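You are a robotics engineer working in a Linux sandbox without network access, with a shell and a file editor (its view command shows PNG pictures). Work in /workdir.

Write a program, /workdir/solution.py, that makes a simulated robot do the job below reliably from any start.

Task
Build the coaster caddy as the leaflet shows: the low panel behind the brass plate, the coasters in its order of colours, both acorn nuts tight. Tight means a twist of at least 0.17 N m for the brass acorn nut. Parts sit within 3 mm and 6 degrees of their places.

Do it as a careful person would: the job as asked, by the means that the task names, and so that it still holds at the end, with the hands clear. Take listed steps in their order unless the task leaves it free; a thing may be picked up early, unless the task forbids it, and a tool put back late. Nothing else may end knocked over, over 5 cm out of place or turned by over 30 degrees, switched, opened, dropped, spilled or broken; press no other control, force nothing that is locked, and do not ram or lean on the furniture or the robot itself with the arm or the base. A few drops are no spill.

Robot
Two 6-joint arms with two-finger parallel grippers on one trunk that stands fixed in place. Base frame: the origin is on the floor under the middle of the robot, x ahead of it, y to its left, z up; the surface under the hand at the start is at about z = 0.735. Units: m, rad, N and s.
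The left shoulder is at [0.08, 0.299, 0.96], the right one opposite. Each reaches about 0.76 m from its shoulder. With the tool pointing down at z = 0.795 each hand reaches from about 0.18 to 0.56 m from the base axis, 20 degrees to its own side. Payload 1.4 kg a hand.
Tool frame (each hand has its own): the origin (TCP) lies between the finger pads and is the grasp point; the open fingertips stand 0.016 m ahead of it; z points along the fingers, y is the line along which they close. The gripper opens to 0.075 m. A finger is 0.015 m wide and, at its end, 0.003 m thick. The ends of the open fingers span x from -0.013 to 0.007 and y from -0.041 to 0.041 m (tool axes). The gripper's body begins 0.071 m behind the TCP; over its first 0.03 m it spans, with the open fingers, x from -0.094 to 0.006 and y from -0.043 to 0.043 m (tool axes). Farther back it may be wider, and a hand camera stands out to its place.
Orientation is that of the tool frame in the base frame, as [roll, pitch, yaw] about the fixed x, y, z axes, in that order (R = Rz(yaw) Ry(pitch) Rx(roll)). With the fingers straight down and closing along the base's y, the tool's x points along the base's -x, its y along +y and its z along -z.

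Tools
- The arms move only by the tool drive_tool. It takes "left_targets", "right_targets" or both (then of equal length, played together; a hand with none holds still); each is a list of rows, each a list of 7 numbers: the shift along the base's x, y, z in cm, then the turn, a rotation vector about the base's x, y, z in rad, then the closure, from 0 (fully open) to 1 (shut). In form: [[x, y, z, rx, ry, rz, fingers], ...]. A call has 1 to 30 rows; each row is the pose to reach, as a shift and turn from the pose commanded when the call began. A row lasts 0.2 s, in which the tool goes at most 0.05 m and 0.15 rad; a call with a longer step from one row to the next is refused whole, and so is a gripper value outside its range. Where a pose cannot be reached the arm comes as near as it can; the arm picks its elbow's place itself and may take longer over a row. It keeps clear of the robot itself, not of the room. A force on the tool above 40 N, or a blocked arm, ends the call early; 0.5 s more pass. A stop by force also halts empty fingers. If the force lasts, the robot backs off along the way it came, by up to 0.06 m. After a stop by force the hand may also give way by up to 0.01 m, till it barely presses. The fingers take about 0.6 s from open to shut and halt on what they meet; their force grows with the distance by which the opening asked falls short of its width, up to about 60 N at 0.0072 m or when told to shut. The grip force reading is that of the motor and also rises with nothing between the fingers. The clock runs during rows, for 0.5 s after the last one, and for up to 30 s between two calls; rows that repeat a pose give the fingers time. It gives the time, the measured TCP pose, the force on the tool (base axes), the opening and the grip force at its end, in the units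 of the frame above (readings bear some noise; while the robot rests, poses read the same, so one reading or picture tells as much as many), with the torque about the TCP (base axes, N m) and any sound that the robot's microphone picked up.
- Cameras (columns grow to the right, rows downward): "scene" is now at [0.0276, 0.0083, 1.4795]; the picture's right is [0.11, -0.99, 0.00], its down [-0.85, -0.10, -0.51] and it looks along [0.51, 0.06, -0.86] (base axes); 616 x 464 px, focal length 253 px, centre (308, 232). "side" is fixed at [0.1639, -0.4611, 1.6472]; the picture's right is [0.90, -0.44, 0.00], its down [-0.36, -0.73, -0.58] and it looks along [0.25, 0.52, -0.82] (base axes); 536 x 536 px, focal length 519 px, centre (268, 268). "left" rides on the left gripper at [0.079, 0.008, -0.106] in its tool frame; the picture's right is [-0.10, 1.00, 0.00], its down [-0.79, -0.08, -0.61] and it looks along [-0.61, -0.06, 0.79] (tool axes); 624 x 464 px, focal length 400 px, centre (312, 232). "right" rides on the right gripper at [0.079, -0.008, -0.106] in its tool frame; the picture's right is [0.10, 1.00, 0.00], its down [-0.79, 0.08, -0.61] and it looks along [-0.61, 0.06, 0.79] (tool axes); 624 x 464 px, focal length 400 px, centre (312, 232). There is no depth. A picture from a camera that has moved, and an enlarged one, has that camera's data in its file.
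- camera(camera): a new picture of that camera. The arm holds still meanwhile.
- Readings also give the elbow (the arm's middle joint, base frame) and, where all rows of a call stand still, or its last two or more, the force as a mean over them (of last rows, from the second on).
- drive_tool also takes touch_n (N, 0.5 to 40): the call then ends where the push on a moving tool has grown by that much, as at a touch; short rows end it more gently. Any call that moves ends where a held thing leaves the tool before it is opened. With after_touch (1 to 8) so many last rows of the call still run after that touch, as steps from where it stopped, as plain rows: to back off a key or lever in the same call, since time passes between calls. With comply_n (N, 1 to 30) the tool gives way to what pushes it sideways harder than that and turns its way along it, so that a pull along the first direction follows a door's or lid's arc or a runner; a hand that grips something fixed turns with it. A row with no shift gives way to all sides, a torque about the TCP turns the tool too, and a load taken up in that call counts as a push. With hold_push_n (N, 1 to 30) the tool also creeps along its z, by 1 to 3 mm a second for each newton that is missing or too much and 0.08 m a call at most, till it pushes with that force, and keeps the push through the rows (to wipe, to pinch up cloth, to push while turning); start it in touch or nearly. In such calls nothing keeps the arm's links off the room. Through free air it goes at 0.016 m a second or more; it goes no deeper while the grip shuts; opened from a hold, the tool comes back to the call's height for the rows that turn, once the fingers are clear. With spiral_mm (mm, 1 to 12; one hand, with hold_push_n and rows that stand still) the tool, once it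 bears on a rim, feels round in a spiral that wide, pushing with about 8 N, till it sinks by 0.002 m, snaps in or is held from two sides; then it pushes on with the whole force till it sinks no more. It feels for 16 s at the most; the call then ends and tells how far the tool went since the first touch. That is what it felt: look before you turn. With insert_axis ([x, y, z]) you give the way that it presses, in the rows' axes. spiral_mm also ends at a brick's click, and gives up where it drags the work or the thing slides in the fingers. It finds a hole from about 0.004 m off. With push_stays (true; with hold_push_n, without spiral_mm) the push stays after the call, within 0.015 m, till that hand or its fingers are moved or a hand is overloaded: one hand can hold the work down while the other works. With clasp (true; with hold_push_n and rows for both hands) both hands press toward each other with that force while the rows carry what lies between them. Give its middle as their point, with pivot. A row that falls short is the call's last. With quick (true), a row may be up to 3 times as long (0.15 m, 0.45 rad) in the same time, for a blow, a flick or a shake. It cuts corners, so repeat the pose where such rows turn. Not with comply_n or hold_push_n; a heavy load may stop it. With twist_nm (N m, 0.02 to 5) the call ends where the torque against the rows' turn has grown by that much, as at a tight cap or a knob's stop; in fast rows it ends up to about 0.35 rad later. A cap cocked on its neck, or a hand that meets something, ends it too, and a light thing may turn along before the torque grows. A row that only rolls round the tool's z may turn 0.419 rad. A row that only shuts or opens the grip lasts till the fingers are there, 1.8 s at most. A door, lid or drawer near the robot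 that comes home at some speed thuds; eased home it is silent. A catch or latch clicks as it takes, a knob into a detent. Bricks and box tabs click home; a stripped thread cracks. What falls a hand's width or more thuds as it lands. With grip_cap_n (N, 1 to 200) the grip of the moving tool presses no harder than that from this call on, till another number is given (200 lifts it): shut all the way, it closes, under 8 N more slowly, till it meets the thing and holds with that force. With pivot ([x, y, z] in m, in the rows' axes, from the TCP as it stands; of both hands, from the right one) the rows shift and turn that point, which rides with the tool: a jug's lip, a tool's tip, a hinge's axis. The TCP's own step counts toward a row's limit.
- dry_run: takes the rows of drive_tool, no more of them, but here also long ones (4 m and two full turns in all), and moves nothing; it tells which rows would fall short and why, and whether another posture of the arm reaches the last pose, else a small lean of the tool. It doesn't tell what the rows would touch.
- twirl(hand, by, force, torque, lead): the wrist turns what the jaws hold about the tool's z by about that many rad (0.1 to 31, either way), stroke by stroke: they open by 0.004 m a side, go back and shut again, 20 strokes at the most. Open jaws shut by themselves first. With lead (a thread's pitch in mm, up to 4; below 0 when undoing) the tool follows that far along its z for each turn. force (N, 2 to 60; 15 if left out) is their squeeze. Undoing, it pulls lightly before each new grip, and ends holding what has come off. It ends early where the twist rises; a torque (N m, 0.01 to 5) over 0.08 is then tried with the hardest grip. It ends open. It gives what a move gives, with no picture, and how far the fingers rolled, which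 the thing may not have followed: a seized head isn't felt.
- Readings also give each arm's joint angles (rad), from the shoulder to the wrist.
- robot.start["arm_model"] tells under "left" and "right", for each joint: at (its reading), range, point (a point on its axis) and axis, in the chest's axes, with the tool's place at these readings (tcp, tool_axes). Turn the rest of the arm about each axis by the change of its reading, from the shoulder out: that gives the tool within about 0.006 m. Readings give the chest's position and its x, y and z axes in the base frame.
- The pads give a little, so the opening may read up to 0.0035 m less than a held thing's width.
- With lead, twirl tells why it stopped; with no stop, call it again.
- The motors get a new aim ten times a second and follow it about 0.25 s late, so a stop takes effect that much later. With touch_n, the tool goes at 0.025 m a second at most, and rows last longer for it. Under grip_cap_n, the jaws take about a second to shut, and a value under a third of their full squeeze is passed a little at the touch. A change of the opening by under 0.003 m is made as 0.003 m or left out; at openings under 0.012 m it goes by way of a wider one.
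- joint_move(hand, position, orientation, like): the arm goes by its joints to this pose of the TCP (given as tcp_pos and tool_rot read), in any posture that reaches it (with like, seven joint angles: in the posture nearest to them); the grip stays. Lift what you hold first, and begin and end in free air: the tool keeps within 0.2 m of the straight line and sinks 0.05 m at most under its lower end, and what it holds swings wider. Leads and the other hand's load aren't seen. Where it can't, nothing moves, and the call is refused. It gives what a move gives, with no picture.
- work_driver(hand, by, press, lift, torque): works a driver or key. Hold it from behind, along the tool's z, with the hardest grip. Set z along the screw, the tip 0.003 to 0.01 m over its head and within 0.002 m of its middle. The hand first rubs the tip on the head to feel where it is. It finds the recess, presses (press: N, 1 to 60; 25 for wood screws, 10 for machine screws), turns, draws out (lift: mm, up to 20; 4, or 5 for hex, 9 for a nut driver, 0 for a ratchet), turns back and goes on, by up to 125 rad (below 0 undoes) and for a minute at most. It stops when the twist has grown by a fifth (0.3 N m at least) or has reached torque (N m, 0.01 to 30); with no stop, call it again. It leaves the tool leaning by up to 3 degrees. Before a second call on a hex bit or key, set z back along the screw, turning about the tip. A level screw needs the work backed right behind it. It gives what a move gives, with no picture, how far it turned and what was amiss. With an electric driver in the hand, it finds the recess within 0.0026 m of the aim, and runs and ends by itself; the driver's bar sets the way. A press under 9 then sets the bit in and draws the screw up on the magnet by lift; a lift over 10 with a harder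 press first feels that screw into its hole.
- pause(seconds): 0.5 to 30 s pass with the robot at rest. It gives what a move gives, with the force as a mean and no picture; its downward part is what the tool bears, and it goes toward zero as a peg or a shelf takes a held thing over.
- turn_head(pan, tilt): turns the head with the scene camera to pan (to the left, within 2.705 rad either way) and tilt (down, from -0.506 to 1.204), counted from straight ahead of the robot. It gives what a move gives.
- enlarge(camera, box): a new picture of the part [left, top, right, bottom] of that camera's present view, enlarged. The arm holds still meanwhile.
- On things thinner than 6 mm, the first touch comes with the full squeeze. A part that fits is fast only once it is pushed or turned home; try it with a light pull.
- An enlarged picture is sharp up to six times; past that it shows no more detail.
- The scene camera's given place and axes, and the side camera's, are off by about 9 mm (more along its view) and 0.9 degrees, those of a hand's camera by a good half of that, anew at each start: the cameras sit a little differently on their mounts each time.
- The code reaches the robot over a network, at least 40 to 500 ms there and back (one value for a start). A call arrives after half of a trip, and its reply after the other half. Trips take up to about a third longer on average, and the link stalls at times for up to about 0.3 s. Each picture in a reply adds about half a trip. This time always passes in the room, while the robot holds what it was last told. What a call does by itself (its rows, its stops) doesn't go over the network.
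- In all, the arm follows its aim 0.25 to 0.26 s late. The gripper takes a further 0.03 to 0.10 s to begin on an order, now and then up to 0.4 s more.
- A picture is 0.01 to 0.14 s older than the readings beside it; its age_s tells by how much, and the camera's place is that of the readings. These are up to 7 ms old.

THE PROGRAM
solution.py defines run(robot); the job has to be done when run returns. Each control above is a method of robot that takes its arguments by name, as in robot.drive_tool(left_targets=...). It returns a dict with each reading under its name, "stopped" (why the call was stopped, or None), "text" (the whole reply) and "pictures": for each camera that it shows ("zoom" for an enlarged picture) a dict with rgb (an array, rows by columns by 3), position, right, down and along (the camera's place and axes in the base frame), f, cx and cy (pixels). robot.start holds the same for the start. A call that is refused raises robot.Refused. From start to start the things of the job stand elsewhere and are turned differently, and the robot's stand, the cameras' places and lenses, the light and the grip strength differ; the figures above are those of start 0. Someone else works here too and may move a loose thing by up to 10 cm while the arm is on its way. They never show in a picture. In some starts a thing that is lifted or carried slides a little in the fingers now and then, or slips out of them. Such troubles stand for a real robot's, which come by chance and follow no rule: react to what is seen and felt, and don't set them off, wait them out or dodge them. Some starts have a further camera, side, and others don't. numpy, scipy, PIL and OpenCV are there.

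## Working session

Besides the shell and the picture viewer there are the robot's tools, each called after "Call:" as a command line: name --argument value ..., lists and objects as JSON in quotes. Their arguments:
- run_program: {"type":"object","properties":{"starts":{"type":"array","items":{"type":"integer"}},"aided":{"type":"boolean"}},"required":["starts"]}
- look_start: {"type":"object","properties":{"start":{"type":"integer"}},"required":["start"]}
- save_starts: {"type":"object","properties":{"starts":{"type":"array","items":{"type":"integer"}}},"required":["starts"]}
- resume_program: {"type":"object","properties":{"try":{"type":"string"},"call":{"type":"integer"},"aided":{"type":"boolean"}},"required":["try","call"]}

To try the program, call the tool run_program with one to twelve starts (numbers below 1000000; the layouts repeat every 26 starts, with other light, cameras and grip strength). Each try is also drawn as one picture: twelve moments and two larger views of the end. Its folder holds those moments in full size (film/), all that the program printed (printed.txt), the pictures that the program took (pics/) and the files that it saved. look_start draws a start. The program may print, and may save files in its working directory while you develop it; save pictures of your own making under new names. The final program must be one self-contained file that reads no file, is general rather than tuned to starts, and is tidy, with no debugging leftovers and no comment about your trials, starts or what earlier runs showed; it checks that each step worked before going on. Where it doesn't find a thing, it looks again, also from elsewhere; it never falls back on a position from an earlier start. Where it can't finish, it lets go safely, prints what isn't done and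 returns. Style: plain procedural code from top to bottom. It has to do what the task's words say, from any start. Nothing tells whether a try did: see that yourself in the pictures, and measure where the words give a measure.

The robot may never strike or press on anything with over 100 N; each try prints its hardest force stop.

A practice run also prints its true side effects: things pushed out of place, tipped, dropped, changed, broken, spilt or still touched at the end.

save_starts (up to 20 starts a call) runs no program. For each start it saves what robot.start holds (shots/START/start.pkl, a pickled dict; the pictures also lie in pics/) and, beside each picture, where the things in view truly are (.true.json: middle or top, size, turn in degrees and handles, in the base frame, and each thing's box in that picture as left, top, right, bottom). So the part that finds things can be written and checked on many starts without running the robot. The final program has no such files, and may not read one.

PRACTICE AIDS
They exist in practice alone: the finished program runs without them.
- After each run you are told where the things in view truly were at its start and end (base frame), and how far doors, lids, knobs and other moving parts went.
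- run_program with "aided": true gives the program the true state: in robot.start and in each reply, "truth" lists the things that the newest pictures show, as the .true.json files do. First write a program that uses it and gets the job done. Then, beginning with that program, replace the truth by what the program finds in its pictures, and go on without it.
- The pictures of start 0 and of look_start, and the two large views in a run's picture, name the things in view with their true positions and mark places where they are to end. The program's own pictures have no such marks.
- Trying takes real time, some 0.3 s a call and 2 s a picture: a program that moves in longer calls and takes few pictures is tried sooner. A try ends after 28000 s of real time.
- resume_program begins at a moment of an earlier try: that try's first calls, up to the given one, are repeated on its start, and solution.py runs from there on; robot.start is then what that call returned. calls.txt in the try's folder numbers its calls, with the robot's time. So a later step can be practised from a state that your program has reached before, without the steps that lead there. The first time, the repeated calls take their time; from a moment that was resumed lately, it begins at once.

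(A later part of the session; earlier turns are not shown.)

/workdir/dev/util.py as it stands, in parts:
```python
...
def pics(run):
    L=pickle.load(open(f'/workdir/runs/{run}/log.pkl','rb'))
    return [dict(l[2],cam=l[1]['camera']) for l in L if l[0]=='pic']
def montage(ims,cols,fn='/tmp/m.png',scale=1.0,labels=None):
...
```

```bash
cd /workdir; cat dev/vis0.py; cat dev/ctl0.py; cat dev/util.py
```

```text
import numpy as np, cv2
from scipy.spatial.transform import Rotation as Rot
MM=1e-3
MAT,WALNUT,BRASS,PINE,TAN,RED,BLACK,GREEN,WINE,HOLE,PAPER,TABLE,ROBOT,LINE,NONE=range(15)
COLOUR=np.array([[165,185,172],[98,68,60],[165,130,45],[170,130,90],[150,100,42],[135,50,55],[58,56,58],[52,90,56],[105,45,48],[15,10,8],[215,210,198],[170,130,85],[35,35,35],[0,0,0],[0,0,0]],float)
def unit(v): return v/np.maximum(np.linalg.norm(v,axis=-1,keepdims=True),1e-12)
def pose(p=(0,0,0),R=np.eye(3)):
    T=np.eye(4);T[:3,:3]=R;T[:3,3]=p;return T
def rz(a): return Rot.from_rotvec([0,0,a]).as_matrix()
def inv(T): return pose(-T[:3,:3].T@T[:3,3],T[:3,:3].T)
def apply(T,X): return X@T[:3,:3].T+T[:3,3]
def nudge(T,d): return pose(T[:3,3]+d[:3],Rot.from_rotvec(d[3:]).as_matrix()@T[:3,:3])
def diff(A,B): return np.r_[A[:3,3]-B[:3,3],Rot.from_matrix(A[:3,:3]@B[:3,:3].T).as_rotvec()]
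def prism(outline,axis,lo,hi,mat,r=0.6,smooth=False):
    o=np.array(outline,float)
    if np.sum(o[:,0]*np.roll(o[:,1],-1)-o[:,1]*np.roll(o[:,0],-1))<0:o=o[::-1]
    k=[i for i in range(3) if i!=axis]
    def up(a,h):
        v=np.zeros((len(a),3));v[:,k]=a;v[:,axis]=h;return v
    A,B=up(o,lo)*MM,up(o,hi)*MM
    t=unit(np.roll(o,-1,0)-o);N=up(np.c_[t[:,1],-t[:,0]],0);e=np.eye(3)[axis]
    planes=np.r_[np.c_[N,np.sum(N*A,1)],[[*-e,-lo*MM],[*e,hi*MM]]]
    ed=[]
    for i in range(len(o)):
        j=(i+1)%len(o)
        ed+=[(A[i],A[j],N[i],-e),(B[i],B[j],N[i],e),(A[j],B[j],N[i],N[j])]
    return dict(planes=planes,edges=ed,mat=mat,r=r*MM,corners=np.r_[A,B])
def box(x0,x1,y0,y1,z0,z1,mat,r=0.6): return prism([(x0,y0),(x1,y0),(x1,y1),(x0,y1)],2,z0,z1,mat,r)
def ring(r,n,c=(0,0),ph=0.5): 
    a=(np.arange(n)+ph)*2*np.pi/n; return np.c_[c[0]+r*np.cos(a),c[1]+r*np.sin(a)]
def stack(solids):
    K=max(len(s['planes']) for s in solids)
    return np.array([np.r_[s['planes'],np.repeat(s['planes'][:1],K-len(s['planes']),0)] for s in solids])
def inside(PL,X): return ((PL[...,:3]@X.T-PL[...,3:])<0).all(1).any(0)
def shape(solids,marks=(),rods=(),mute=(),ref=None,piece=5.):
    """rows: P(3) H(3) N1(3) N2(3) r mat other kind"""
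    rows=[];counts=[]
    def add(a,b,n1,n2,r,mat,other,kind,pc=piece):
        n=ref['counts'][len(counts)] if ref else max(1,round(np.linalg.norm(b-a)/(pc*MM)))
        counts.append(n)
        for k in range(n): rows.append(np.r_[a+(b-a)*(k+.5)/n,(b-a)/(2*n),n1,n2,r,mat,other,kind])
    for s in solids:
        for a,b,n1,n2 in s['edges']: add(a,b,n1,n2,s['r'],s['mat'],-1,0)
    for a,b,n,mat,other in marks:   # mat on left of a->b seen against n
        add(np.array(a)*MM,np.array(b)*MM,n,n,0,mat,other,3 if mat==LINE else 1,9 if mat==LINE else piece)
    for (x,y),z0,z1,r,mat in rods:
        for sg in(1,-1): add(np.array([x,y,z0])*MM,np.array([x,y,z1])*MM,[sg,0,0],[sg,0,0],r*MM,mat,-1,2)
    E=np.array(rows); alls=list(solids)+list(mute)
    PL=stack(alls)
    if ref: keep=ref['keep']
    else:
        P,n1,n2=E[:,:3],E[:,6:9],E[:,9:12]; e=0.3*MM; T=unit(E[:,3:6])
        u1=unit(n1*(n1*n2).sum(1)[:,None]-n2);u2=unit(n2*(n1*n2).sum(1)[:,None]-n1)
        hid=inside(PL,P+e*(u1+n1))|inside(PL,P+e*(u2+n2))
        keep=(E[:,15]!=0)|(~hid&((n1*n2).sum(1)<0.8))
    C=np.concatenate([s['corners'] for s in alls])
    return dict(E=E[keep],keep=keep,counts=counts,planes=PL.astype(np.float32),mats=np.array([s['mat'] for s in alls]),mid=(C.min(0)+C.max(0))/2,rad=np.linalg.norm(C.max(0)-C.min(0))/2,corners=C)
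def loop(pts2,axis,h,sign,mat,other):
    o=np.array(pts2,float);k=[i for i in range(3) if i!=axis]
    v=np.zeros((len(o),3));v[:,k]=o;v[:,axis]=h;n=np.eye(3)[axis]*sign
    if np.cross(v[1]-v[0],v[2]-v[1])@n<0:v=v[::-1]
    return [(v[i],v[(i+1)%len(v)],n,mat,other) for i in range(len(v))]
G0=dict(bt=10,bx=62,by=112,rib_h=12,rib_x=46,pitch=26,slot=8,rib_y=85,rod_y=94,rod_r=3,rod_z=157,plate_y=30,plate_x=1.,
 e_t=8,e_x=60,e_sh=68,e_sx=46,e_tx=16,e_h=125,g0=47.5,g1=54.5,g_d=7,e_hole=3.6,star_r=24,star_z=45,
 p_l=89.5,p_t=3,tall=64,low=36,c_w=45,c_t=3,c_r=12,ring_o=32,ring_i=29,h_l=108,h_w=13,h_t=12,h_red=59,h_hole=4,h_y=94,
 gx0=-167.6,gy0=-355.3,gpx=25.55,gpy=25.44,lab_x0=-162,lab_x1=-134,lab_y=75,rail_x=169,rail_z=26,
 ch_l=33,ch_g=4,ch_t=5,ch_h=14,eh_l=36,eh_g=9,eh_t=5,eh_h=14,ph_l=58,ph_g=4,ph_t=5,ph_h=12,hh_l=25,hh_y=60,hh_t=5,
 r_w=0.8,r_b=1,r_r=1,r_c=1,r_t=1,r_l=0.8,r_p=0.5,r_h=0.8)
def models(G=G0,ref=None):
    g=type('G',(),G);S={};R=lambda k:ref[k] if ref else None
    Z=np.array([0,0,1.])
    ys=[-g.rib_y]+[(k-2.5)*g.pitch+s*g.slot/2 for k in range(6) for s in(-1,1)]+[g.rib_y]
    S['base']=shape([box(-g.bx,g.bx,-g.by,g.by,0,g.bt,WALNUT,g.r_b)]+[box(-g.rib_x,g.rib_x,ys[2*k],ys[2*k+1],g.bt,g.bt+g.rib_h,WALNUT,g.r_r) for k in range(7)],
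        rods=[((0,s*g.rod_y),g.bt,g.rod_z-1,g.rod_r,BRASS) for s in(-1,1)],
        mute=[prism(ring(g.rod_r,8,(0,s*g.rod_y)),2,g.bt,g.rod_z,BRASS) for s in(-1,1)]+[box(-g.bx-1.5,-g.bx,-g.plate_y,g.plate_y,1,g.bt,BRASS)],ref=R('base'))
    so=[prism([(-g.e_sx,g.e_sh),(g.e_sx,g.e_sh),(g.e_tx,g.e_h),(-g.e_tx,g.e_h)],1,-g.e_t,g.e_t,WALNUT,g.r_t),box(-g.g0,g.g0,-g.e_t,g.e_t,0,g.e_sh,WALNUT,g.r_w)]
    for s in(-1,1):
        so+=[box(*sorted((s*g.g0,s*g.g1)),-g.e_t,g.e_t-g.g_d,0,g.e_sh,WALNUT,g.r_w),box(*sorted((s*g.g1,s*g.e_x)),-g.e_t,g.e_t,0,g.e_sh,WALNUT,g.r_w)]
    S['end']=shape(so,loop(ring(g.e_hole*.975,10),2,g.e_h,1,HOLE,WALNUT)+loop(ring(g.star_r*.995,30,(0,g.star_z)),1,-g.e_t-.4,-1,TAN,WALNUT),ref=R('end'))
    for n in('tall','low'):
        S[n]=shape([box(-g.p_t,g.p_t,-g.p_l,g.p_l,0,G[n],TAN,g.r_l)],ref=R(n))
    o=[(sx*(g.c_w-g.c_r)+g.c_r*np.cos(a),g.c_w+sz*(g.c_w-g.c_r)+g.c_r*np.sin(a)) for k,(sx,sz) in enumerate([(1,1),(-1,1),(-1,-1),(1,-1)]) for a in (k+np.linspace(0,1,4))*np.pi/2]
    for n,m in(('black',BLACK),('green',GREEN),('wine',WINE)):
        S[n]=shape([prism(o,1,-g.c_t,g.c_t,m,g.r_c)],sum([loop(ring(g.ring_o,36,(0,g.c_w)),1,s*g.c_t,s,TAN,m)+loop(ring(g.ring_i,36,(0,g.c_w)),1,s*g.c_t,s,m,TAN) for s in(-1,1)],[]),ref=R(n))
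    S['handle']=shape([box(-g.h_w,g.h_w,a,b,0,g.h_t,m,g.r_h) for a,b,m in((-g.h_l,-g.h_red,WALNUT),(-g.h_red,g.h_red,RED),(g.h_red,g.h_l,WALNUT))],
        sum([loop(ring(g.h_hole*.975,10,(0,s*g.h_y)),2,g.h_t,1,HOLE,WALNUT)+[((s*(g.h_w-1),s*g.h_red,g.h_t),(-s*(g.h_w-1),s*g.h_red,g.h_t),Z,RED,WALNUT)] for s in(-1,1)],[]),ref=R('handle'))
    so=[box(-175,175,-370,370,-9,0,MAT,0),box(g.rail_x,175,-370,370,0,g.rail_z,PINE,g.r_p)]
    for s in(-1,1):
        so+=[box(40-g.ch_l,40+g.ch_l,*sorted((y+s*g.ch_g,y+s*(g.ch_g+g.ch_t))),0,g.ch_h,PINE,g.r_p) for y in 150+37*np.arange(6)]
        so+=[box(30-g.eh_l,30+g.eh_l,*sorted((y+s*g.eh_g,y+s*(g.eh_g+g.eh_t))),0,g.eh_h,PINE,g.r_p) for y in(-170,-240)]
        so+=[box(*sorted((x+s*g.ph_g,x+s*(g.ph_g+g.ph_t))),245-g.ph_l,245+g.ph_l,0,g.ph_h,PINE,g.r_p) for x in(-45,-100)]
        so+=[box(-90-g.hh_l,-90+g.hh_l,-210+s*g.hh_y-g.hh_t,-210+s*g.hh_y+g.hh_t,0,10,PINE,g.r_p)]
    xs=g.gx0+g.gpx*np.arange(13);ys=g.gy0+g.gpy*np.arange(29)
    marks=[((x,ys[0],0),(x,ys[-1],0),Z,LINE,MAT) for x in xs]+[((xs[0],y,0),(g.rail_x-9,y,0),Z,LINE,MAT) for y in ys]
    marks+=loop([(g.lab_x0,-g.lab_y),(g.lab_x1,-g.lab_y),(g.lab_x1,g.lab_y),(g.lab_x0,g.lab_y)],2,.3,1,PAPER,MAT)
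    S['board']=shape(so,marks,mute=[box(g.lab_x0,g.lab_x1,-g.lab_y,g.lab_y,-1,.3,PAPER),box(-260,400,-600,900,-30,-9,TABLE)],ref=R('board'),piece=8)
    return S
def cast(bodies,o,D):
    """first hit: distance, material, normal z, body index"""
    n=len(D);best=np.full(n,9.,np.float32);mat=np.full(n,NONE);nz=np.ones(n);who=np.full(n,-1)
    for b,(sh,T) in enumerate(bodies):
        c=apply(T,sh['mid'])-o;a=D@c
        ii=np.flatnonzero(c@c-a*a<sh['rad']**2)
        if not len(ii):continue
        d=(D[ii]@T[:3,:3]).astype(np.float32);oo=((o-T[:3,3])@T[:3,:3]).astype(np.float32)
        PL=sh['planes'];num=PL[...,3]-PL[...,:3]@oo
        den=(PL[...,:3].reshape(-1,3)@d.T).reshape(*num.shape,-1)
        den[np.abs(den)<1e-9]=1e-9
        t=num[...,None]/den
        tin=np.where(den<0,t,-9);t0=tin.max(1);t1=np.where(den>0,t,9).min(1)
        t0=np.where((t0<t1)&(t0>0),t0,9)
        s=t0.argmin(0);j=np.arange(len(ii));tt=t0[s,j]
        w=tt<best[ii];s,j=s[w],j[w];k=ii[w]
        best[k]=tt[w];mat[k]=sh['mats'][s];who[k]=b
        nz[k]=PL[s,tin[s,:,j].argmax(1),:3]@T[2,:3]
    return best,mat,nz,who
def project(v,T,X):
    c=(X-T[:3,3])@T[:3,:3];return c[...,:2]/np.maximum(c[...,2:],1e-3)*v['f']+[v['cx']-.5,v['cy']-.5]
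def rays(v,T,uv): return unit(np.c_[(uv-[v['cx']-.5,v['cy']-.5])/v['f'],np.ones(len(uv))]@T[:3,:3].T)
def shade(mat,nz): return COLOUR[mat]*(0.5+0.5*np.clip(nz,0,1))[:,None]
def outline(sh,T,o):
    E=sh['E'];R=T[:3,:3];P=apply(T,E[:,:3]);H=E[:,3:6]@R.T;n1=E[:,6:9]@R.T;n2=E[:,9:12]@R.T;r=E[:,12:13];kind=E[:,15]
    V=unit(o-P);a=(n1*V).sum(1);b=(n2*V).sum(1)
    side=unit(np.cross(H,V));mid=unit(n1+n2)
    rim=(kind==0)&((a>0)!=(b>0))
    sg=np.where(kind==2,E[:,6],np.where(kind==0,np.sign((side*mid).sum(1)+1e-9),np.sign((side*np.cross(H,n1)).sum(1))))
    side*=sg[:,None]
    axis=P-r*(n1+n2)/(1+(n1*n2).sum(1))[:,None]
    X=np.where((kind==2)[:,None],P+r*side,axis+r*np.where(rim[:,None],side,mid))
    front=(kind==2)|(np.maximum(a,b)>np.where(kind==0,0.03,0.2))
    return X,H,side,front,rim|(kind==2),np.where(a>b,n1[:,2],n2[:,2])
def pieces(v,T,bodies,use):
    o=T[:3,3];h,w=v['rgb'].shape[:2];out=[]
    for b in use:
        sh,B=bodies[b];X,H,side,front,rim,nz=outline(sh,B,o)
        uv=project(v,T,X);ok=front&((X-o)@T[:3,2]>.03)&(uv>6).all(1)&(uv<[w-7,h-7]).all(1)
        i=np.flatnonzero(ok)
        out.append(np.c_[X[i],H[i],side[i],rim[i],nz[i],sh['E'][i,13:16],np.full(len(i),b),i])
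    A=np.concatenate(out);X,H,side=A[:,:3],A[:,3:6],A[:,6:9]
    uv=project(v,T,X);t=project(v,T,X+H)-uv;L=np.linalg.norm(t,axis=1);t/=np.maximum(L,1e-6)[:,None]
    n=np.c_[t[:,1],-t[:,0]];n*=np.sign(((project(v,T,X+side*1e-3)-uv)*n).sum(1))[:,None]
    dist=np.linalg.norm(X-o,axis=1);own=A[:,11].astype(int);other=A[:,12].astype(int);kind=A[:,13].astype(int);body=A[:,14].astype(int)
    N=len(A);k=np.where(kind==3,4.,2.)[:,None]
    d,m,z,wh=[x.reshape(2,N) for x in cast(bodies,o,rays(v,T,np.r_[uv-k*n,uv+k*n]))]
    tol=0.004+8*dist/v['f']
    ok=(L>1.2)&(d>dist-tol-0.004*(kind==0)).all(0)&(m!=ROBOT).all(0)
    ok&=np.where(kind==3,(m==MAT).all(0),(wh[0]==body)&(np.abs(d[0]-dist)<3*tol))
    ok&=(kind!=1)|((wh[1]==body)&((m[1]==other)|(own==BLACK)|(own==GREEN)|(own==WINE)))
    ok&=(kind==1)|(kind==3)|(m[0]==own)
    a=shade(np.where(kind==1,own,m[0]),np.where(kind==2,.6,z[0]));b=shade(np.where(kind==1,other,m[1]),z[1])
    step=b-a;con=np.linalg.norm(step,axis=1)/(np.linalg.norm(a+b,axis=1)/2+30)
    ok&=(kind==3)|((con>.2)&(m[1]!=NONE))
    i=np.flatnonzero(ok)
    return dict(X=X[i],uv=uv[i],t=t[i],n=n[i],L=np.minimum(L[i],9),step=step[i],con=con[i],kind=kind[i],body=body[i],idx=A[i,15].astype(int),rim=A[i,9]>0,out=m[1][i],own=own[i])
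def profiles(v,pc,reach):
    s=np.arange(-reach-3,reach+4,dtype=float);a=np.linspace(-.85,.85,7)
    uv=(pc['uv'][:,None,None]+s[None,:,None,None]*pc['n'][:,None,None]+a[None,None,:,None]*(pc['t']*pc['L'][:,None])[:,None,None]).astype(np.float32)
    N=len(uv);I=cv2.remap(v['img'],uv.reshape(N,-1,2),None,cv2.INTER_LINEAR,borderMode=cv2.BORDER_REPLICATE).reshape(N,len(s),7,3).mean(2)
    g=I[:,3:-1]-I[:,1:-3];lev=np.linalg.norm(I[:,3:-1]+I[:,1:-3],axis=2)/2
    d=unit(pc['step'])[:,None];raw=(g*d).sum(2)
    y=I.mean(2);rid=(y[:,4:]+y[:,:-4])/2-y[:,2:-2];flat=np.abs(y[:,4:]-y[:,:-4])
    line=(pc['kind']==3)[:,None]
    raw=np.where(line,rid,raw)
    strength=np.where(line,(rid-.5*flat)/(y[:,2:-2]+20)/.025*(rid<.25*y[:,2:-2]),raw/(lev+30)/(.45*pc['con'][:,None].clip(.3,.9)))
    return raw,strength.clip(0,1)
def measure(v,pc,reach):
    raw,st=profiles(v,pc,reach)
    a,b,c=raw[:,:-2],raw[:,1:-1],raw[:,2:]
    s=np.arange(-reach,reach+1)
    sc=np.where((b>=a)&(b>c),st[:,1:-1],0)
    sc=sc*(.6+.4*b/np.maximum(b.max(1,keepdims=True),1e-6))
    k=(sc*np.exp(-.5*(s/(.6*reach))**2)).argmax(1);j=np.arange(len(k))
    a,b,c=a[j,k],b[j,k],c[j,k]
    off=s[k]+np.clip(.5*(a-c)/np.minimum(a-2*b+c,-1e-6),-.5,.5)
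    return off,np.where(sc[j,k]>.3,sc[j,k],0)
def gradient(v,T,X,n):
    c=(X-T[:3,3])@T[:3,:3]
    return (np.c_[n,-(n*c[:,:2]).sum(1)/c[:,2]]*v['f']/c[:,2:])@T[:3,:3].T
def view(p):
    v={k:p[k] for k in('rgb','f','cx','cy')}
    v['img']=cv2.GaussianBlur(p['rgb'].astype(np.float32),(0,0),.6)
    v['read']=pose(p['position'],Rot.from_matrix(np.array([p['right'],p['down'],p['along']]).T).as_matrix())
    return v
def matness(v):
    I=cv2.GaussianBlur(v['rgb'].astype(np.float32),(0,0),1.2)
    r,g,b=I[...,0]+8,I[...,1]+8,I[...,2]+8
    lum=g/np.percentile(g,90)
    return np.clip((np.log(g/r)+.12)/.1,0,1)*np.clip((np.log(b/g)+.4)/.12,0,1)*np.clip((lum-.42)/.12,0,1)
def kit(S):
    B=[('board',pose()),('base',pose())]+[('end',pose((.03,y,0))) for y in(-.17,-.24)]+[('tall',pose((-.045,.245,0))),('low',pose((-.1,.245,0))),('handle',pose((-.09,-.21,.01)))]
    B+=[(n,pose((.04,.15+.037*k,0))) for k,n in enumerate(['black','green','wine','black','wine','green'])]
    return B
def draw(v,T,pc,off=None,w=None,z=2):
    im=cv2.resize((255*(v['rgb']/255.)**.7).astype(np.uint8),None,fx=z,fy=z,interpolation=cv2.INTER_CUBIC)
    for i in range(len(pc['uv'])):
        u=pc['uv'][i];t=pc['t'][i]*pc['L'][i]*.7
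        col=(0,255,255) if w is None else ((255,0,0) if w[i]==0 else ((0,255,0) if abs(off[i])<.7 else (255,255,0)))
        f=lambda p:tuple(int(x) for x in ((p+.5)*z-.5)*16)
        cv2.line(im,f(u-t),f(u+t),col,1,cv2.LINE_AA,4)
    return im
def coarse(v,T,bodies,span=60,turns=np.arange(-8,8.1,2)):
    h,w=v['rgb'].shape[:2];k=4;pad=span//k
    M=cv2.resize(matness(v),(w//k,h//k),interpolation=cv2.INTER_AREA)*2-1
    if 'mask' in v: M*=cv2.resize(v['mask'].astype(np.float32),(w//k,h//k),interpolation=cv2.INTER_AREA)
    U,V=np.meshgrid((np.arange(-pad-8,w//k+pad+8)+.5)*k-.5,(np.arange(-pad-8,h//k+pad+8)+.5)*k-.5)
    d,m,z,wh=cast(bodies,T[:3,3],rays(v,T,np.c_[U.ravel(),V.ravel()]))
    Pm=np.where((m==MAT)&(z>.5)|(m==PAPER),1,np.where((m==NONE)|(m==ROBOT),0,-1)).reshape(U.shape).astype(np.float32)
    K=np.array([[v['f']/k,0,v['cx']/k-.5+pad+8],[0,v['f']/k,v['cy']/k-.5+pad+8],[0,0,1]])
    K0=np.array([[v['f']/k,0,v['cx']/k-.5],[0,v['f']/k,v['cy']/k-.5],[0,0,1]])
    def score(r):
        W=cv2.warpPerspective(Pm,K@Rot.from_rotvec(r).as_matrix()@np.linalg.inv(K0),M.shape[::-1],flags=cv2.INTER_LINEAR|cv2.WARP_INVERSE_MAP)
        return (W*M).mean()
    a=np.arange(-span,span+1,8)/v['f']
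    c=[(x,y,np.radians(t)) for x in a for y in a for t in turns]
    r=np.array(max(c,key=score))
    return pose(T[:3,3],T[:3,:3]@Rot.from_rotvec(r).as_matrix())
def fitcam(v,T,bodies,use,reaches=(12,10,8,6,4,3,3,2),lines_from=4,sig=(.01,.05)):
    T0=T.copy()
    for it,reach in enumerate(reaches):
        pc=pieces(v,T,bodies,use)
        ok=np.ones(len(pc['X']),bool)
        if 'mask' in v: ok&=v['mask'][pc['uv'][:,1].astype(int),pc['uv'][:,0].astype(int)]
        if it<lines_from: ok&=(pc['kind']!=3)&(pc['con']>.5)
        pc={k:a[ok] for k,a in pc.items()}
        off,w=measure(v,pc,reach)
        g=gradient(v,T,pc['X'],pc['n']);J=-np.c_[g,np.cross(pc['X']-T[:3,3],g)]
        L=np.diag(1/np.repeat(sig,3)**2);d=np.zeros(6)
        for k in range(6):
            e=off-J@d;c=max(.5,reach/4);ww=w/(1+(e/c)**2)/c**2
            d=np.linalg.solve(J.T@(J*ww[:,None])+L,J.T@(ww*off)-L@diff(T,T0))
        T=nudge(T,d)
    return T,pc,off-J@d,w
import numpy as np, pickle
from kin import *
class C:
    def __init__(s,robot):
        s.robot=robot; s.r=dict(robot.start); s.log=[]; s.g={'left':0,'right':0}
    def pose(s,h):
        return np.array(s.r[h+'_tcp_pos']),Rot.from_euler('xyz',s.r[h+'_tool_rot']).as_matrix()
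    def note(s,r):
        t=[x for x in r['text'].split('\n') if not (x.startswith('left_') or x.startswith('right_') or x.startswith('chest') or x.startswith('head') or x.startswith('time') or 'joints allow' in x)]
        if t or r['stopped']: print('   NOTE',t,r['stopped'])
    def call(s,name,**kw):
        r=getattr(s.robot,name)(**kw)
        if 'time' in r: s.r=r
        s.note(r)
        s.log.append((name,kw,{k:v for k,v in r.items() if k!='pictures'}))
        return r
    def go(s,h,p,R,g=None,hold=1,step=0.03,quiet=False,**kw):
        if g is not None: s.g[h]=g
        p0,R0=s.pose(h)
        d=np.array(p)-p0; w=Rot.from_matrix(R@R0.T).as_rotvec()
        n=int(max(1,np.linalg.norm(d)/step+1,np.linalg.norm(w)/0.12+1))
        for k in range(1,n+1):
            m=margin(h,p0+d*k/n,Rot.from_rotvec(w*k/n).as_matrix()@R0)
            if m<0.01: print('UNREACH',h,p,k,n,m); return None
        rows=[list(d*100*k/n)+list(w*k/n)+[s.g[h]] for k in range(1,n+1)]
        rows+=[rows[-1]]*hold
        r=s.call('drive_tool',**{h+'_targets':rows[:30]},**kw)
        p1,R1=s.pose(h)
        if not quiet: print(h,np.round(p,4),'err',np.round((p1-p)*1000,1),np.round(Rot.from_matrix(R1@R.T).as_rotvec(degrees=True),2),'F',r[h+'_wrist_force'],'gap',r[h+'_finger_gap'],r['time'])
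        return r
    def pic(s,c,box=None):
        r=s.robot.camera(camera=c) if box is None else s.robot.enlarge(camera=c,box=box)
        p=r['pictures'][c if box is None else 'zoom']
        s.log.append(('pic',dict(camera=c,box=box),dict(p,state={k:v for k,v in s.r.items() if k not in('pictures','arm_model')})))
        return p
    def save(s): pickle.dump(s.log,open('log.pkl','wb'))
import pickle,numpy as np,cv2
from PIL import Image
def pics(run):
    L=pickle.load(open(f'/workdir/runs/{run}/log.pkl','rb'))
    return [dict(l[2],cam=l[1]['camera']) for l in L if l[0]=='pic']
def montage(ims,cols,fn='/tmp/m.png',scale=1.0,labels=None):
    ims=[np.ascontiguousarray(cv2.resize(i,None,fx=scale,fy=scale,interpolation=cv2.INTER_AREA if scale<1 else cv2.INTER_CUBIC) if scale!=1 else i.copy()) for i in ims]
    h=max(i.shape[0] for i in ims);w=max(i.shape[1] for i in ims)
    rows=(len(ims)+cols-1)//cols
    W=np.zeros((rows*h,cols*w,3),np.uint8)
    for k,i in enumerate(ims):
        cv2.putText(i,str(labels[k] if labels is not None else k),(3,16),0,0.55,(255,0,255),2)
        W[k//cols*h:k//cols*h+i.shape[0],k%cols*w:k%cols*w+i.shape[1]]=i
    Image.fromarray(W).save(fn)
```

```bash
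cd /workdir; cat dev/m6.py; cat dev/m8.py; cat solution.py
```

```text
import sys;sys.path.insert(0,'/workdir/dev')
from util import *
from vis0 import *
import kin,json
from scipy.optimize import least_squares
np.set_printoptions(precision=2,suppress=True,linewidth=200)
P=pics('005_start1');W=pose((.45,.057,.744));C=pickle.load(open('/tmp/cams5b.pkl','rb'))
def frames(h,q):
    P,A,t,R=kin.model(h);T=np.eye(4);ps=[];as_=[]
    for i in range(6):
        ps.append(apply(T,P[i]));as_.append(T[:3,:3]@A[i]);M=Rot.from_rotvec(q[i]*A[i]).as_matrix();T=T@pose(P[i]-M@P[i],M)
    return np.array(ps),np.array(as_),T@pose(t,R)
def torque(h,q):
    p,a,T=frames(h,q)
    cm=[(p[1]+p[2])/2,(p[2]+p[3])/2,(p[3]+p[4])/2,p[4],apply(T,np.array([-.03,0,-.1]))];m=[1.2,1.,.4,.3,.7]
    return np.array([sum(a[i]@np.cross(cm[j]-p[i],[0,0,-9.8*m[j]]) for j in range(max(i-1,0),5)) for i in range(6)])
for h in('right','left'):
    D=[]
    for k,p in enumerate(P):
        if p['cam']!=h:continue
        st=p['state'];Tt=pose(st[h+'_tcp_pos'],Rot.from_euler('xyz',st[h+'_tool_rot']).as_matrix())
        rd=view(p)['read'];D.append((inv(Tt)@rd,rd,W@C[k]))
    M=pose(np.mean([d[0][:3,3] for d in D],0),Rot.from_matrix([d[0][:3,:3] for d in D]).mean().as_matrix())
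    print(h,'mount',M[:3,3]*1000,np.round(M[:3,:3].T,4).tolist())
    Q=[kin.ik(h,(d[1]@inv(M))[:3,3],(d[1]@inv(M))[:3,:3]) for d in D];TQ=[torque(h,q) for q in Q]
    for mode in(0,1,2,3):
        def res(x):
            r=[]
            for q,tq,d in zip(Q,TQ,D):
                dq=x[:6]+(x[12:18]*tq if mode>=1 else 0)+(x[24:30]*np.tanh(tq/.03) if mode>=3 else 0)
                T=frames(h,q+dq)[2]@nudge(M,x[6:12])
                if mode>=2: T=nudge(pose([.06,.3*(1 if h=='left' else -1),.9]),x[18:24])@pose([-.06,-.3*(1 if h=='left' else -1),-.9])@T
                e=diff(T,d[2]);e[:3]+=np.cross(e[3:],d[2][:3,2]*.2)
                r.append(e/np.repeat([.0003,.001],3))
            return np.r_[np.ravel(r),x/np.repeat([.05,.05,.006,.01,.02,.02,.005,.005,.02,.02],3)]
        s=least_squares(res,np.zeros(30),x_scale=.01);r=s.fun[:-30].reshape(-1,6)*np.repeat([.3,.0573],3)
        print(' mode',mode,'rms',r.std(0),'off',np.degrees(s.x[:6]),'mount',s.x[6:9]*1000,np.degrees(s.x[9:12]),'\n     k',np.degrees(s.x[12:18]),'base',s.x[18:21]*1000,np.degrees(s.x[21:24]),'play',np.degrees(s.x[24:]))
    print(np.c_[r,TQ])
import sys;sys.path.insert(0,'/workdir/dev')
from util import *
from vis0 import *
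import json
np.set_printoptions(precision=2,suppress=True,linewidth=200)
# finger curves, mm: outer near edge (x,y,z) and inner far edge
Z=np.array([16,5,-8,-15,-22,-30,-40,-50.])
par=np.r_[[6]*8,[2.5,4.5,7,8.5,11,14,17,19.5],[-7,-16,-25,-30,-36,-43,-55,-75],[0,0,0,0,.5,1,1,1],16].astype(float)
def curves(par):
    z=Z.copy();z[0]=par[-1]
    return np.c_[par[:8],par[8:16],z]/1000,np.c_[par[16:24],par[24:32],z]/1000
def pts(par,gap,ext):
    o,i=curves(par);n=np.c_[o[:,0],i[:,1],o[:,2]];A=[];B=[];N=[]
    def seg(a,b,out,k,s):
        for t in range(k):
            p=a+(b-a)*(t+.5)/k;A.append((p+[0,gap/2,0])*[1,s,1]);B.append((b-a)/k/2*[1,s,1]);N.append(np.array(out)*[1,s,1])
    for s in((1,-1) if not ext else (ext,)):
        for k in range(7):
            if not ext:
                seg(o[k],o[k+1],[0,1,0],4,s)
                if gap>.025 and k<5: seg(i[k],i[k+1],[0,-1,0],4,s)
            else:
                seg(n[k],n[k+1],[1,0,0],2,s);seg(i[k],i[k+1],[-1,0,0],2,s)
        if ext: seg(n[0],i[0],[0,0,1],2,s)
        else:
            seg(o[0],n[0],[0,0,1],1,s)
            if gap>.025:seg(n[0],i[0],[0,-1,0],3,s)
    return np.array(A),np.array(B),np.array(N)
NOM={'right':pose([.0793,-.0077,-.1060],Rot.from_matrix(np.array([[0.0974, 0.9953, 0], [-0.7869, 0.0768, -0.6123], [-0.6094, 0.0598, 0.7906]]).T).as_matrix())}
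F=np.diag([1,-1,1,1.]);NOM['left']=F@NOM['right']@np.diag([-1,1,1,1.])
def mk(v,T,X,H,N):
    uv=project(v,T,X);t=project(v,T,X+H)-uv;L=np.linalg.norm(t,axis=1);t/=L[:,None];n=np.c_[t[:,1],-t[:,0]];n*=np.sign(((project(v,T,X+N*1e-3)-uv)*n).sum(1))[:,None]
    return dict(X=X,uv=uv,t=t,n=n,L=np.clip(L,1,9),step=np.tile([1.,.9,.7],(len(X),1)),con=np.full(len(X),.8),kind=np.zeros(len(X),int))
obs=[];cams=[];nom=[]
P=pics('006_start1')
cams.append(nudge(NOM['right'],np.r_[-.007,.0035,.0105,0,0,0]));nom.append((cams[0].copy(),[.002,.01]))
for k,g in enumerate([.075,.0527,.030,.0078,0]):obs.append((view(P[k]),0,g,0,4.))
for s in range(2,40):
    st=pickle.load(open(f'shots/{s}/start.pkl','rb'))
    for h in('left','right'):
        v=view(st['pictures'][h]);X,H,N=pts(par,.075,0);rng=np.random.default_rng(0)
        # coarse: translation search on dark/bright contrast
        g=np.log(v['img'].mean(2)+10);best=None
        Ts=np.array([(x,y,z) for x in np.arange(-18,19,2) for y in np.arange(-14,15,1.) for z in np.arange(-18,19,2)])/1000
        pc=mk(v,NOM[h],X,H,N);uv=project(v,NOM[h],X[None]-Ts[:,None]);gb=cv2.GaussianBlur(g,(0,0),2)
        f=lambda u:cv2.remap(gb,u.astype(np.float32),None,cv2.INTER_LINEAR,borderMode=cv2.BORDER_REPLICATE)
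        sc=np.clip(f(uv+4*pc['n'])-f(uv-4*pc['n']),-.3,.8).mean(1)
        cams.append(nudge(NOM[h],np.r_[Ts[sc.argmax()],0,0,0]));nom.append((NOM[h],[.005,.007]));obs.append((v,len(cams)-1,.075,0,1.))
for it,reach in enumerate((8,8,6,6,4,4,3,3,2,2,2,2)):
    ng=len(par);n=ng+6*len(cams);Hh=np.zeros((n,n));b=np.zeros(n);res=[];ims=[]
    for v,ci,gap,ext,wt in obs:
        T=cams[ci];X,H,N=pts(par,gap,ext);pc=mk(v,T,X,H,N);off,w=measure(v,pc,reach)
        w=w*((pc['uv']>5)&(pc['uv']<[618,420])).all(1)*wt
        g=gradient(v,T,X,pc['n']);J=np.zeros((len(X),n));J[:,ng+6*ci:ng+6*ci+6]=-np.c_[g,np.cross(X-T[:3,3],g)]
        if it==0 or 1:
            key=(it,gap,ext)
            if key not in globals().setdefault('cache',{}): cache[key]=np.array([(pts(par+np.eye(ng)[j]*.01,gap,ext)[0]-X)/.01 for j in range(ng)])
            J[:,:ng]=(cache[key]*g).sum(2).T
        c=max(.5,reach/3);ww=w/(1+(off/c)**2)/c**2
        Hh+=J.T@(J*ww[:,None]);b+=J.T@(ww*off);res.append(np.median(abs(off[w>0])))
        if reach==2 and len(ims)<9:ims.append(draw(v,T,pc,off,w,1)[150:])
    for ci,(T0,sg) in enumerate(nom):
        L=1/np.repeat(sg,3)**2;s=slice(ng+6*ci,ng+6*ci+6);Hh[s,s]+=np.diag(L);b[s]-=L*diff(cams[ci],T0)
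    Hh[:ng,:ng]+=np.eye(ng)*.3
    # straight near edge
    for j in range(7):
        e=np.zeros(n);e[j]=1;e[j+1]=-1;Hh+=np.outer(e,e)*30;b-=e*30*(par[j]-par[j+1])
    d=np.linalg.solve(Hh,b);par+=d[:ng]
    for ci in range(len(cams)):cams[ci]=nudge(cams[ci],d[ng+6*ci:ng+6*ci+6])
    print(it,np.median(res),np.max(res))
print(par[:32].reshape(4,8),par[32]);D=np.array([diff(c,n[0]) for c,n in zip(cams,nom)])*np.repeat([1000,57.3],3)
print(D[0],'\n',D[1::2].mean(0),D[2::2].mean(0),D[1:].std(0),abs(D[1:]).max(0))
montage([ims[k] for k in(0,2,4,5,6,8)],3)
import sys; sys.path.insert(0,'/workdir/dev')
from ctl0 import *
def run(robot):
    c=C(robot)
    st=robot.start['pictures']
    def zoom(cam,X,half):
        p=st[cam] if cam in('scene','side') else c.pic(cam)
        d=np.array(X)-p['position'];z=d@p['along'];u=d@p['right']/z*p['f']+p['cx'];v=d@p['down']/z*p['f']+p['cy'];r=half/z*p['f']
        h,w=p['rgb'].shape[:2]
        c.pic(cam,[int(max(0,u-r*w/h)),int(max(0,v-r)),int(min(w,u+r*w/h)),int(min(h,v+r))])
    q=dict(quiet=True)
    c.go('right',[0.34,-0.02,0.93],down(),**q)
    c.go('right',[0.34,0.03,0.80],down(),**q)
    for g in(0,.3,.6,.9,1):
        c.go('right',[0.34,0.03,0.80],down(),g=g,hold=4,**q);c.pic('right');print(g,c.r['right_finger_gap'],c.r['right_finger_force'])
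    c.go('right',[0.34,0.03,0.80],down(),g=.6,hold=4,**q)
    c.go('left',[0.33,0.3,0.95],down(-90),**q)
    c.go('left',[0.33,0.2,0.87],down(-90,25),**q);c.pic('left')
    zoom('scene',[0.34,0.03,0.85],0.11);zoom('side',[0.34,0.03,0.85],0.11)
    c.go('right',[0.32,0.03,0.80],down(90),hold=4,**q);c.pic('left');c.pic('right')
    zoom('scene',[0.32,0.03,0.85],0.11);zoom('side',[0.32,0.03,0.85],0.11)
    c.go('right',[0.32,0.03,0.80],down(90),g=0,hold=4,**q);c.pic('left')
    c.go('right',[0.32,0.0,0.82],down(0,50),g=.6,hold=4,**q);c.pic('left');c.pic('right')
    zoom('scene',[0.29,0.0,0.85],0.11)
    c.go('right',[0.32,0.0,0.82],down(0,50),g=0,hold=4,**q)
    zoom('scene',[0.29,0.0,0.85],0.11)
    c.save()
```

View /workdir/start0/pics/000_scene.png

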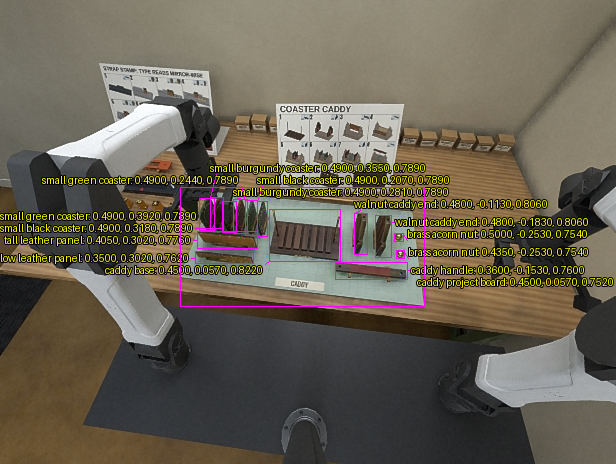

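```bash
cd /workdir; ls runs/003_start1 runs/003_start1/pics runs/004_start1/pics runs/005_start1/pics; cat shots/1/pics/000_scene.true.json | head -c 3000; python3 -c "
import sys;sys.path.insert(0,'dev')
from util import *
P=pics('005_start1')
montage([p['rgb'] for p in P[:27]],6,scale=0.5)
"
```

```text
runs/003_start1:
calls.txt
film
film.png
pics
printed.txt
solution.py

runs/003_start1/pics:
000_left.json
000_left.png
000_right.json
000_right.png
000_scene.json
000_scene.png
000_side.json
000_side.png
001_zoom.json
001_zoom.png
002_zoom.json
002_zoom.png
003_zoom.json
003_zoom.png
004_zoom.json
004_zoom.png
005_zoom.json
005_zoom.png
006_zoom.json
006_zoom.png
007_zoom.json
007_zoom.png
008_zoom.json
008_zoom.png
009_side.json
009_side.png

runs/004_start1/pics:
000_left.json
000_left.png
000_right.json
000_right.png
000_scene.json
000_scene.png
000_side.json
000_side.png
002_right.json
002_right.png
034_right.json
034_right.png
037_right.json
037_right.png
039_right.json
039_right.png
041_right.json
041_right.png
044_right.json
044_right.png
046_right.json
046_right.png
049_right.json
049_right.png
053_left.json
053_left.png
055_left.json
055_left.png
058_left.json
058_left.png
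060_left.json
060_left.png
063_left.json
063_left.png
065_left.json
065_left.png

runs/005_start1/pics:
000_left.json
000_left.png
000_right.json
000_right.png
000_scene.json
000_scene.png
000_side.json
000_side.png
001_zoom.json
001_zoom.png
031_right.json
031_right.png
033_right.json
033_right.png
036_right.json
036_right.png
038_right.json
038_right.png
041_right.json
041_right.png
043_right.json
043_right.png
045_right.json
045_right.png
048_right.json
048_right.png
050_right.json
050_right.png
052_right.json
052_right.png
055_right.json
055_right.png
057_right.json
057_right.png
060_right.json
060_right.png
064_left.json
064_left.png
066_left.json
066_left.png
068_left.json
068_left.png
071_left.json
071_left.png
073_left.json
073_left.png
076_left.json
076_left.png
078_left.json
078_left.png
081_left.json
081_left.png
083_left.json
083_left.png
086_left.json
086_left.png
088_left.json
088_left.png
090_left.json
090_left.png
093_left.json
093_left.png
{"time_s": 0.0, "things": [{"name": "walnut caddy end", "centre": [0.48, -0.113, 0.806], "size": [0.016, 0.12, 0.125], "yaw": 90.0, "tilt": 0, "foot_top_z": [0.744, 0.869], "box": [386, 187, 407, 241]}, {"name": "walnut caddy end", "centre": [0.48, -0.183, 0.806], "size": [0.016, 0.12, 0.125], "yaw": 90.0, "tilt": 0, "foot_top_z": [0.744, 0.869], "box": [414, 191, 438, 245]}, {"name": "tall leather panel", "centre": [0.405, 0.302, 0.776], "size": [0.179, 0.006, 0.064], "yaw": -90.0, "tilt": 0, "foot_top_z": [0.744, 0.808], "box": [192, 199, 264, 225]}, {"name": "low leather panel", "centre": [0.35, 0.302, 0.762], "size": [0.179, 0.006, 0.036], "yaw": -90.0, "tilt": 0, "foot_top_z": [0.744, 0.78], "box": [188, 223, 259, 244]}, {"name": "small burgundy coaster", "centre": [0.49, 0.281, 0.789], "size": [0.006, 0.09, 0.09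], "yaw": -90.0, "tilt": 0, "foot_top_z": [0.744, 0.834], "box": [237, 162, 253, 206]}, {"name": "small green coaster", "centre": [0.49, 0.392, 0.789], "size": [0.006, 0.09, 0.09], "yaw": -90.0, "tilt": 0, "foot_top_z": [0.744, 0.834], "box": [194, 156, 213, 199]}, {"name": "small black coaster", "centre": [0.49, 0.207, 0.789], "size": [0.006, 0.09, 0.09], "yaw": -90.0, "tilt": 0, "foot_top_z": [0.744, 0.834], "box": [265, 166, 279, 210]}, {"name": "small black coaster", "centre": [0.49, 0.318, 0.789], "size": [0.006, 0.09, 0.09], "yaw": -90.0, "tilt": 0, "foot_top_z": [0.744, 0.834], "box": [222, 160, 240, 203]}, {"name": "small green coaster", "centre": [0.49, 0.244, 0.789], "size": [0.006, 0.09, 0.09], "yaw": -90.0, "tilt": 0, "foot_top_z": [0.744, 0.834], "box": [251, 164, 266, 208]}, {"name": "small burgundy coaster", "centre": [0.49, 0.355, 0.789], "size": [0.006, 0.09, 0.09], "yaw": -90.0, "tilt": 0, "foot_top_z": [0.744, 0.834], "box": [208, 158, 227, 201]}, {"name": "caddy handle", "centre": [0.36, -0.153, 0.76], "size": [0.216, 0.026, 0.012], "yaw": -90.0, "tilt": 0, "foot_top_z": [0.754, 0.766], "box": [360, 249, 453, 276]}, {"name": "brass acorn nut", "centre": [0.439, -0.239, 0.754], "size": [0.025, 0.025, 0.02], "yaw": 111.0, "tilt": 0, "foot_top_z": [0.744, 0.764], "box": [435, 236, 447, 247]}, {"name": "brass acorn nut", "centre": [0.5, -0.253, 0.754], "size": [0.025, 0.025, 0.02], "yaw": -90.0, "tilt": 0, "foot_top_z": [0.744, 0.764], "box": [441, 216, 452, 227]}, {"name": "brass letter h type", "centre": [0.52, 0.478, 0.754], "size": [0.024, 0.026, 0.038], "yaw": 0.0, "tilt": 0, "foot_top_z": [0.735, 0.773], "box": [177, 165, 192, 181]}, {"name": "brass letter y type", "centre": [0.52, 0.538, 0.754], "size": [0.02, 0.026, 0.038], "yaw": 87.0, "tilt": 0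, "foot_top_z": [0.735, 0.773], "box": [157, 162, 172, 177]}, {"name": "brass star type", "centre": [0.52, 0.597, 0.754], "size": [0.023, 0.026, 0.038], "yaw": -86.0, "tilt": 0, "foot_top_z": [0.735, 0.773], "box": [137, 159, 153, 174]}]}
```

View /tmp/m.png

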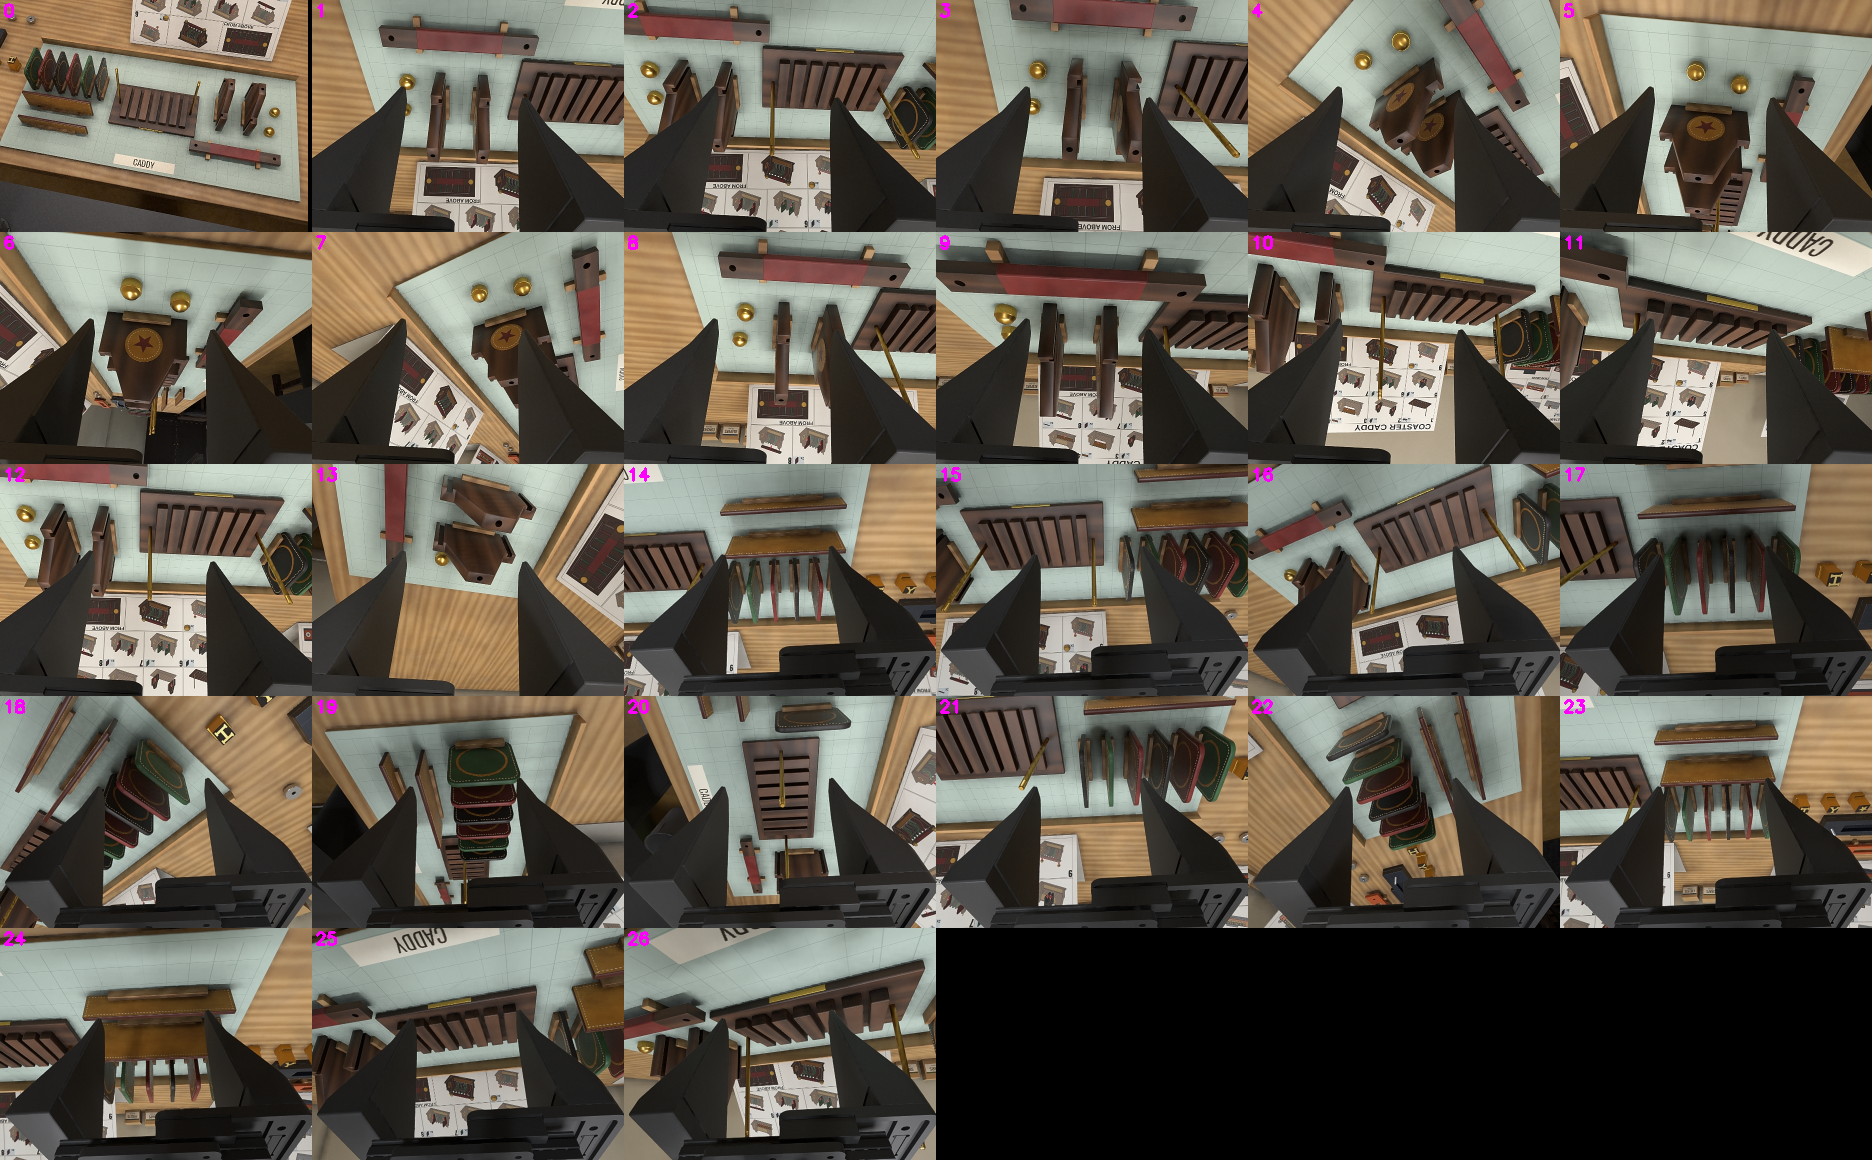

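```bash
cd /workdir; python3 -c "
import sys;sys.path.insert(0,'dev')
from util import *
ims=[np.array(Image.open(f'runs/003_start1/pics/00{k}_zoom.png').convert('RGB')) for k in range(1,9)]
montage(ims,3)
"; cat runs/003_start1/calls.txt | head -20; cat runs/006_start1/printed.txt
```

```text
1 0.1 s enlarge
2 0.4 s enlarge
3 0.7 s enlarge
4 0.9 s enlarge
5 1.2 s enlarge
6 1.4 s enlarge
7 1.7 s enlarge
8 1.9 s enlarge
9 2.1 s camera
0 0.075 0.0
0.3 0.053 0.0
0.6 0.03 0.0
0.9 0.0081 0.0
1 0.0 44.9
   NOTE ['right hand out of reach, approached as far as the arm can: row 7 (row 7: the arm would meet the other arm; short by 0.001 m and 0.087 rad)'] None
   NOTE ['right hand out of reach, approached as far as the arm can: row 1 (row 1: the arm would meet the other arm; short by 0.002 m and 0.105 rad)'] None
   NOTE ["right hand out of reach, approached as far as the arm can: row 9 (row 9: the arm would meet the robot's body; short by 0.003 m and 0.105 rad)"] None
   NOTE ["right hand out of reach, approached as far as the arm can: row 1 (row 1: the arm would meet the robot's body; short by 0.004 m and 0.105 rad)"] None
```

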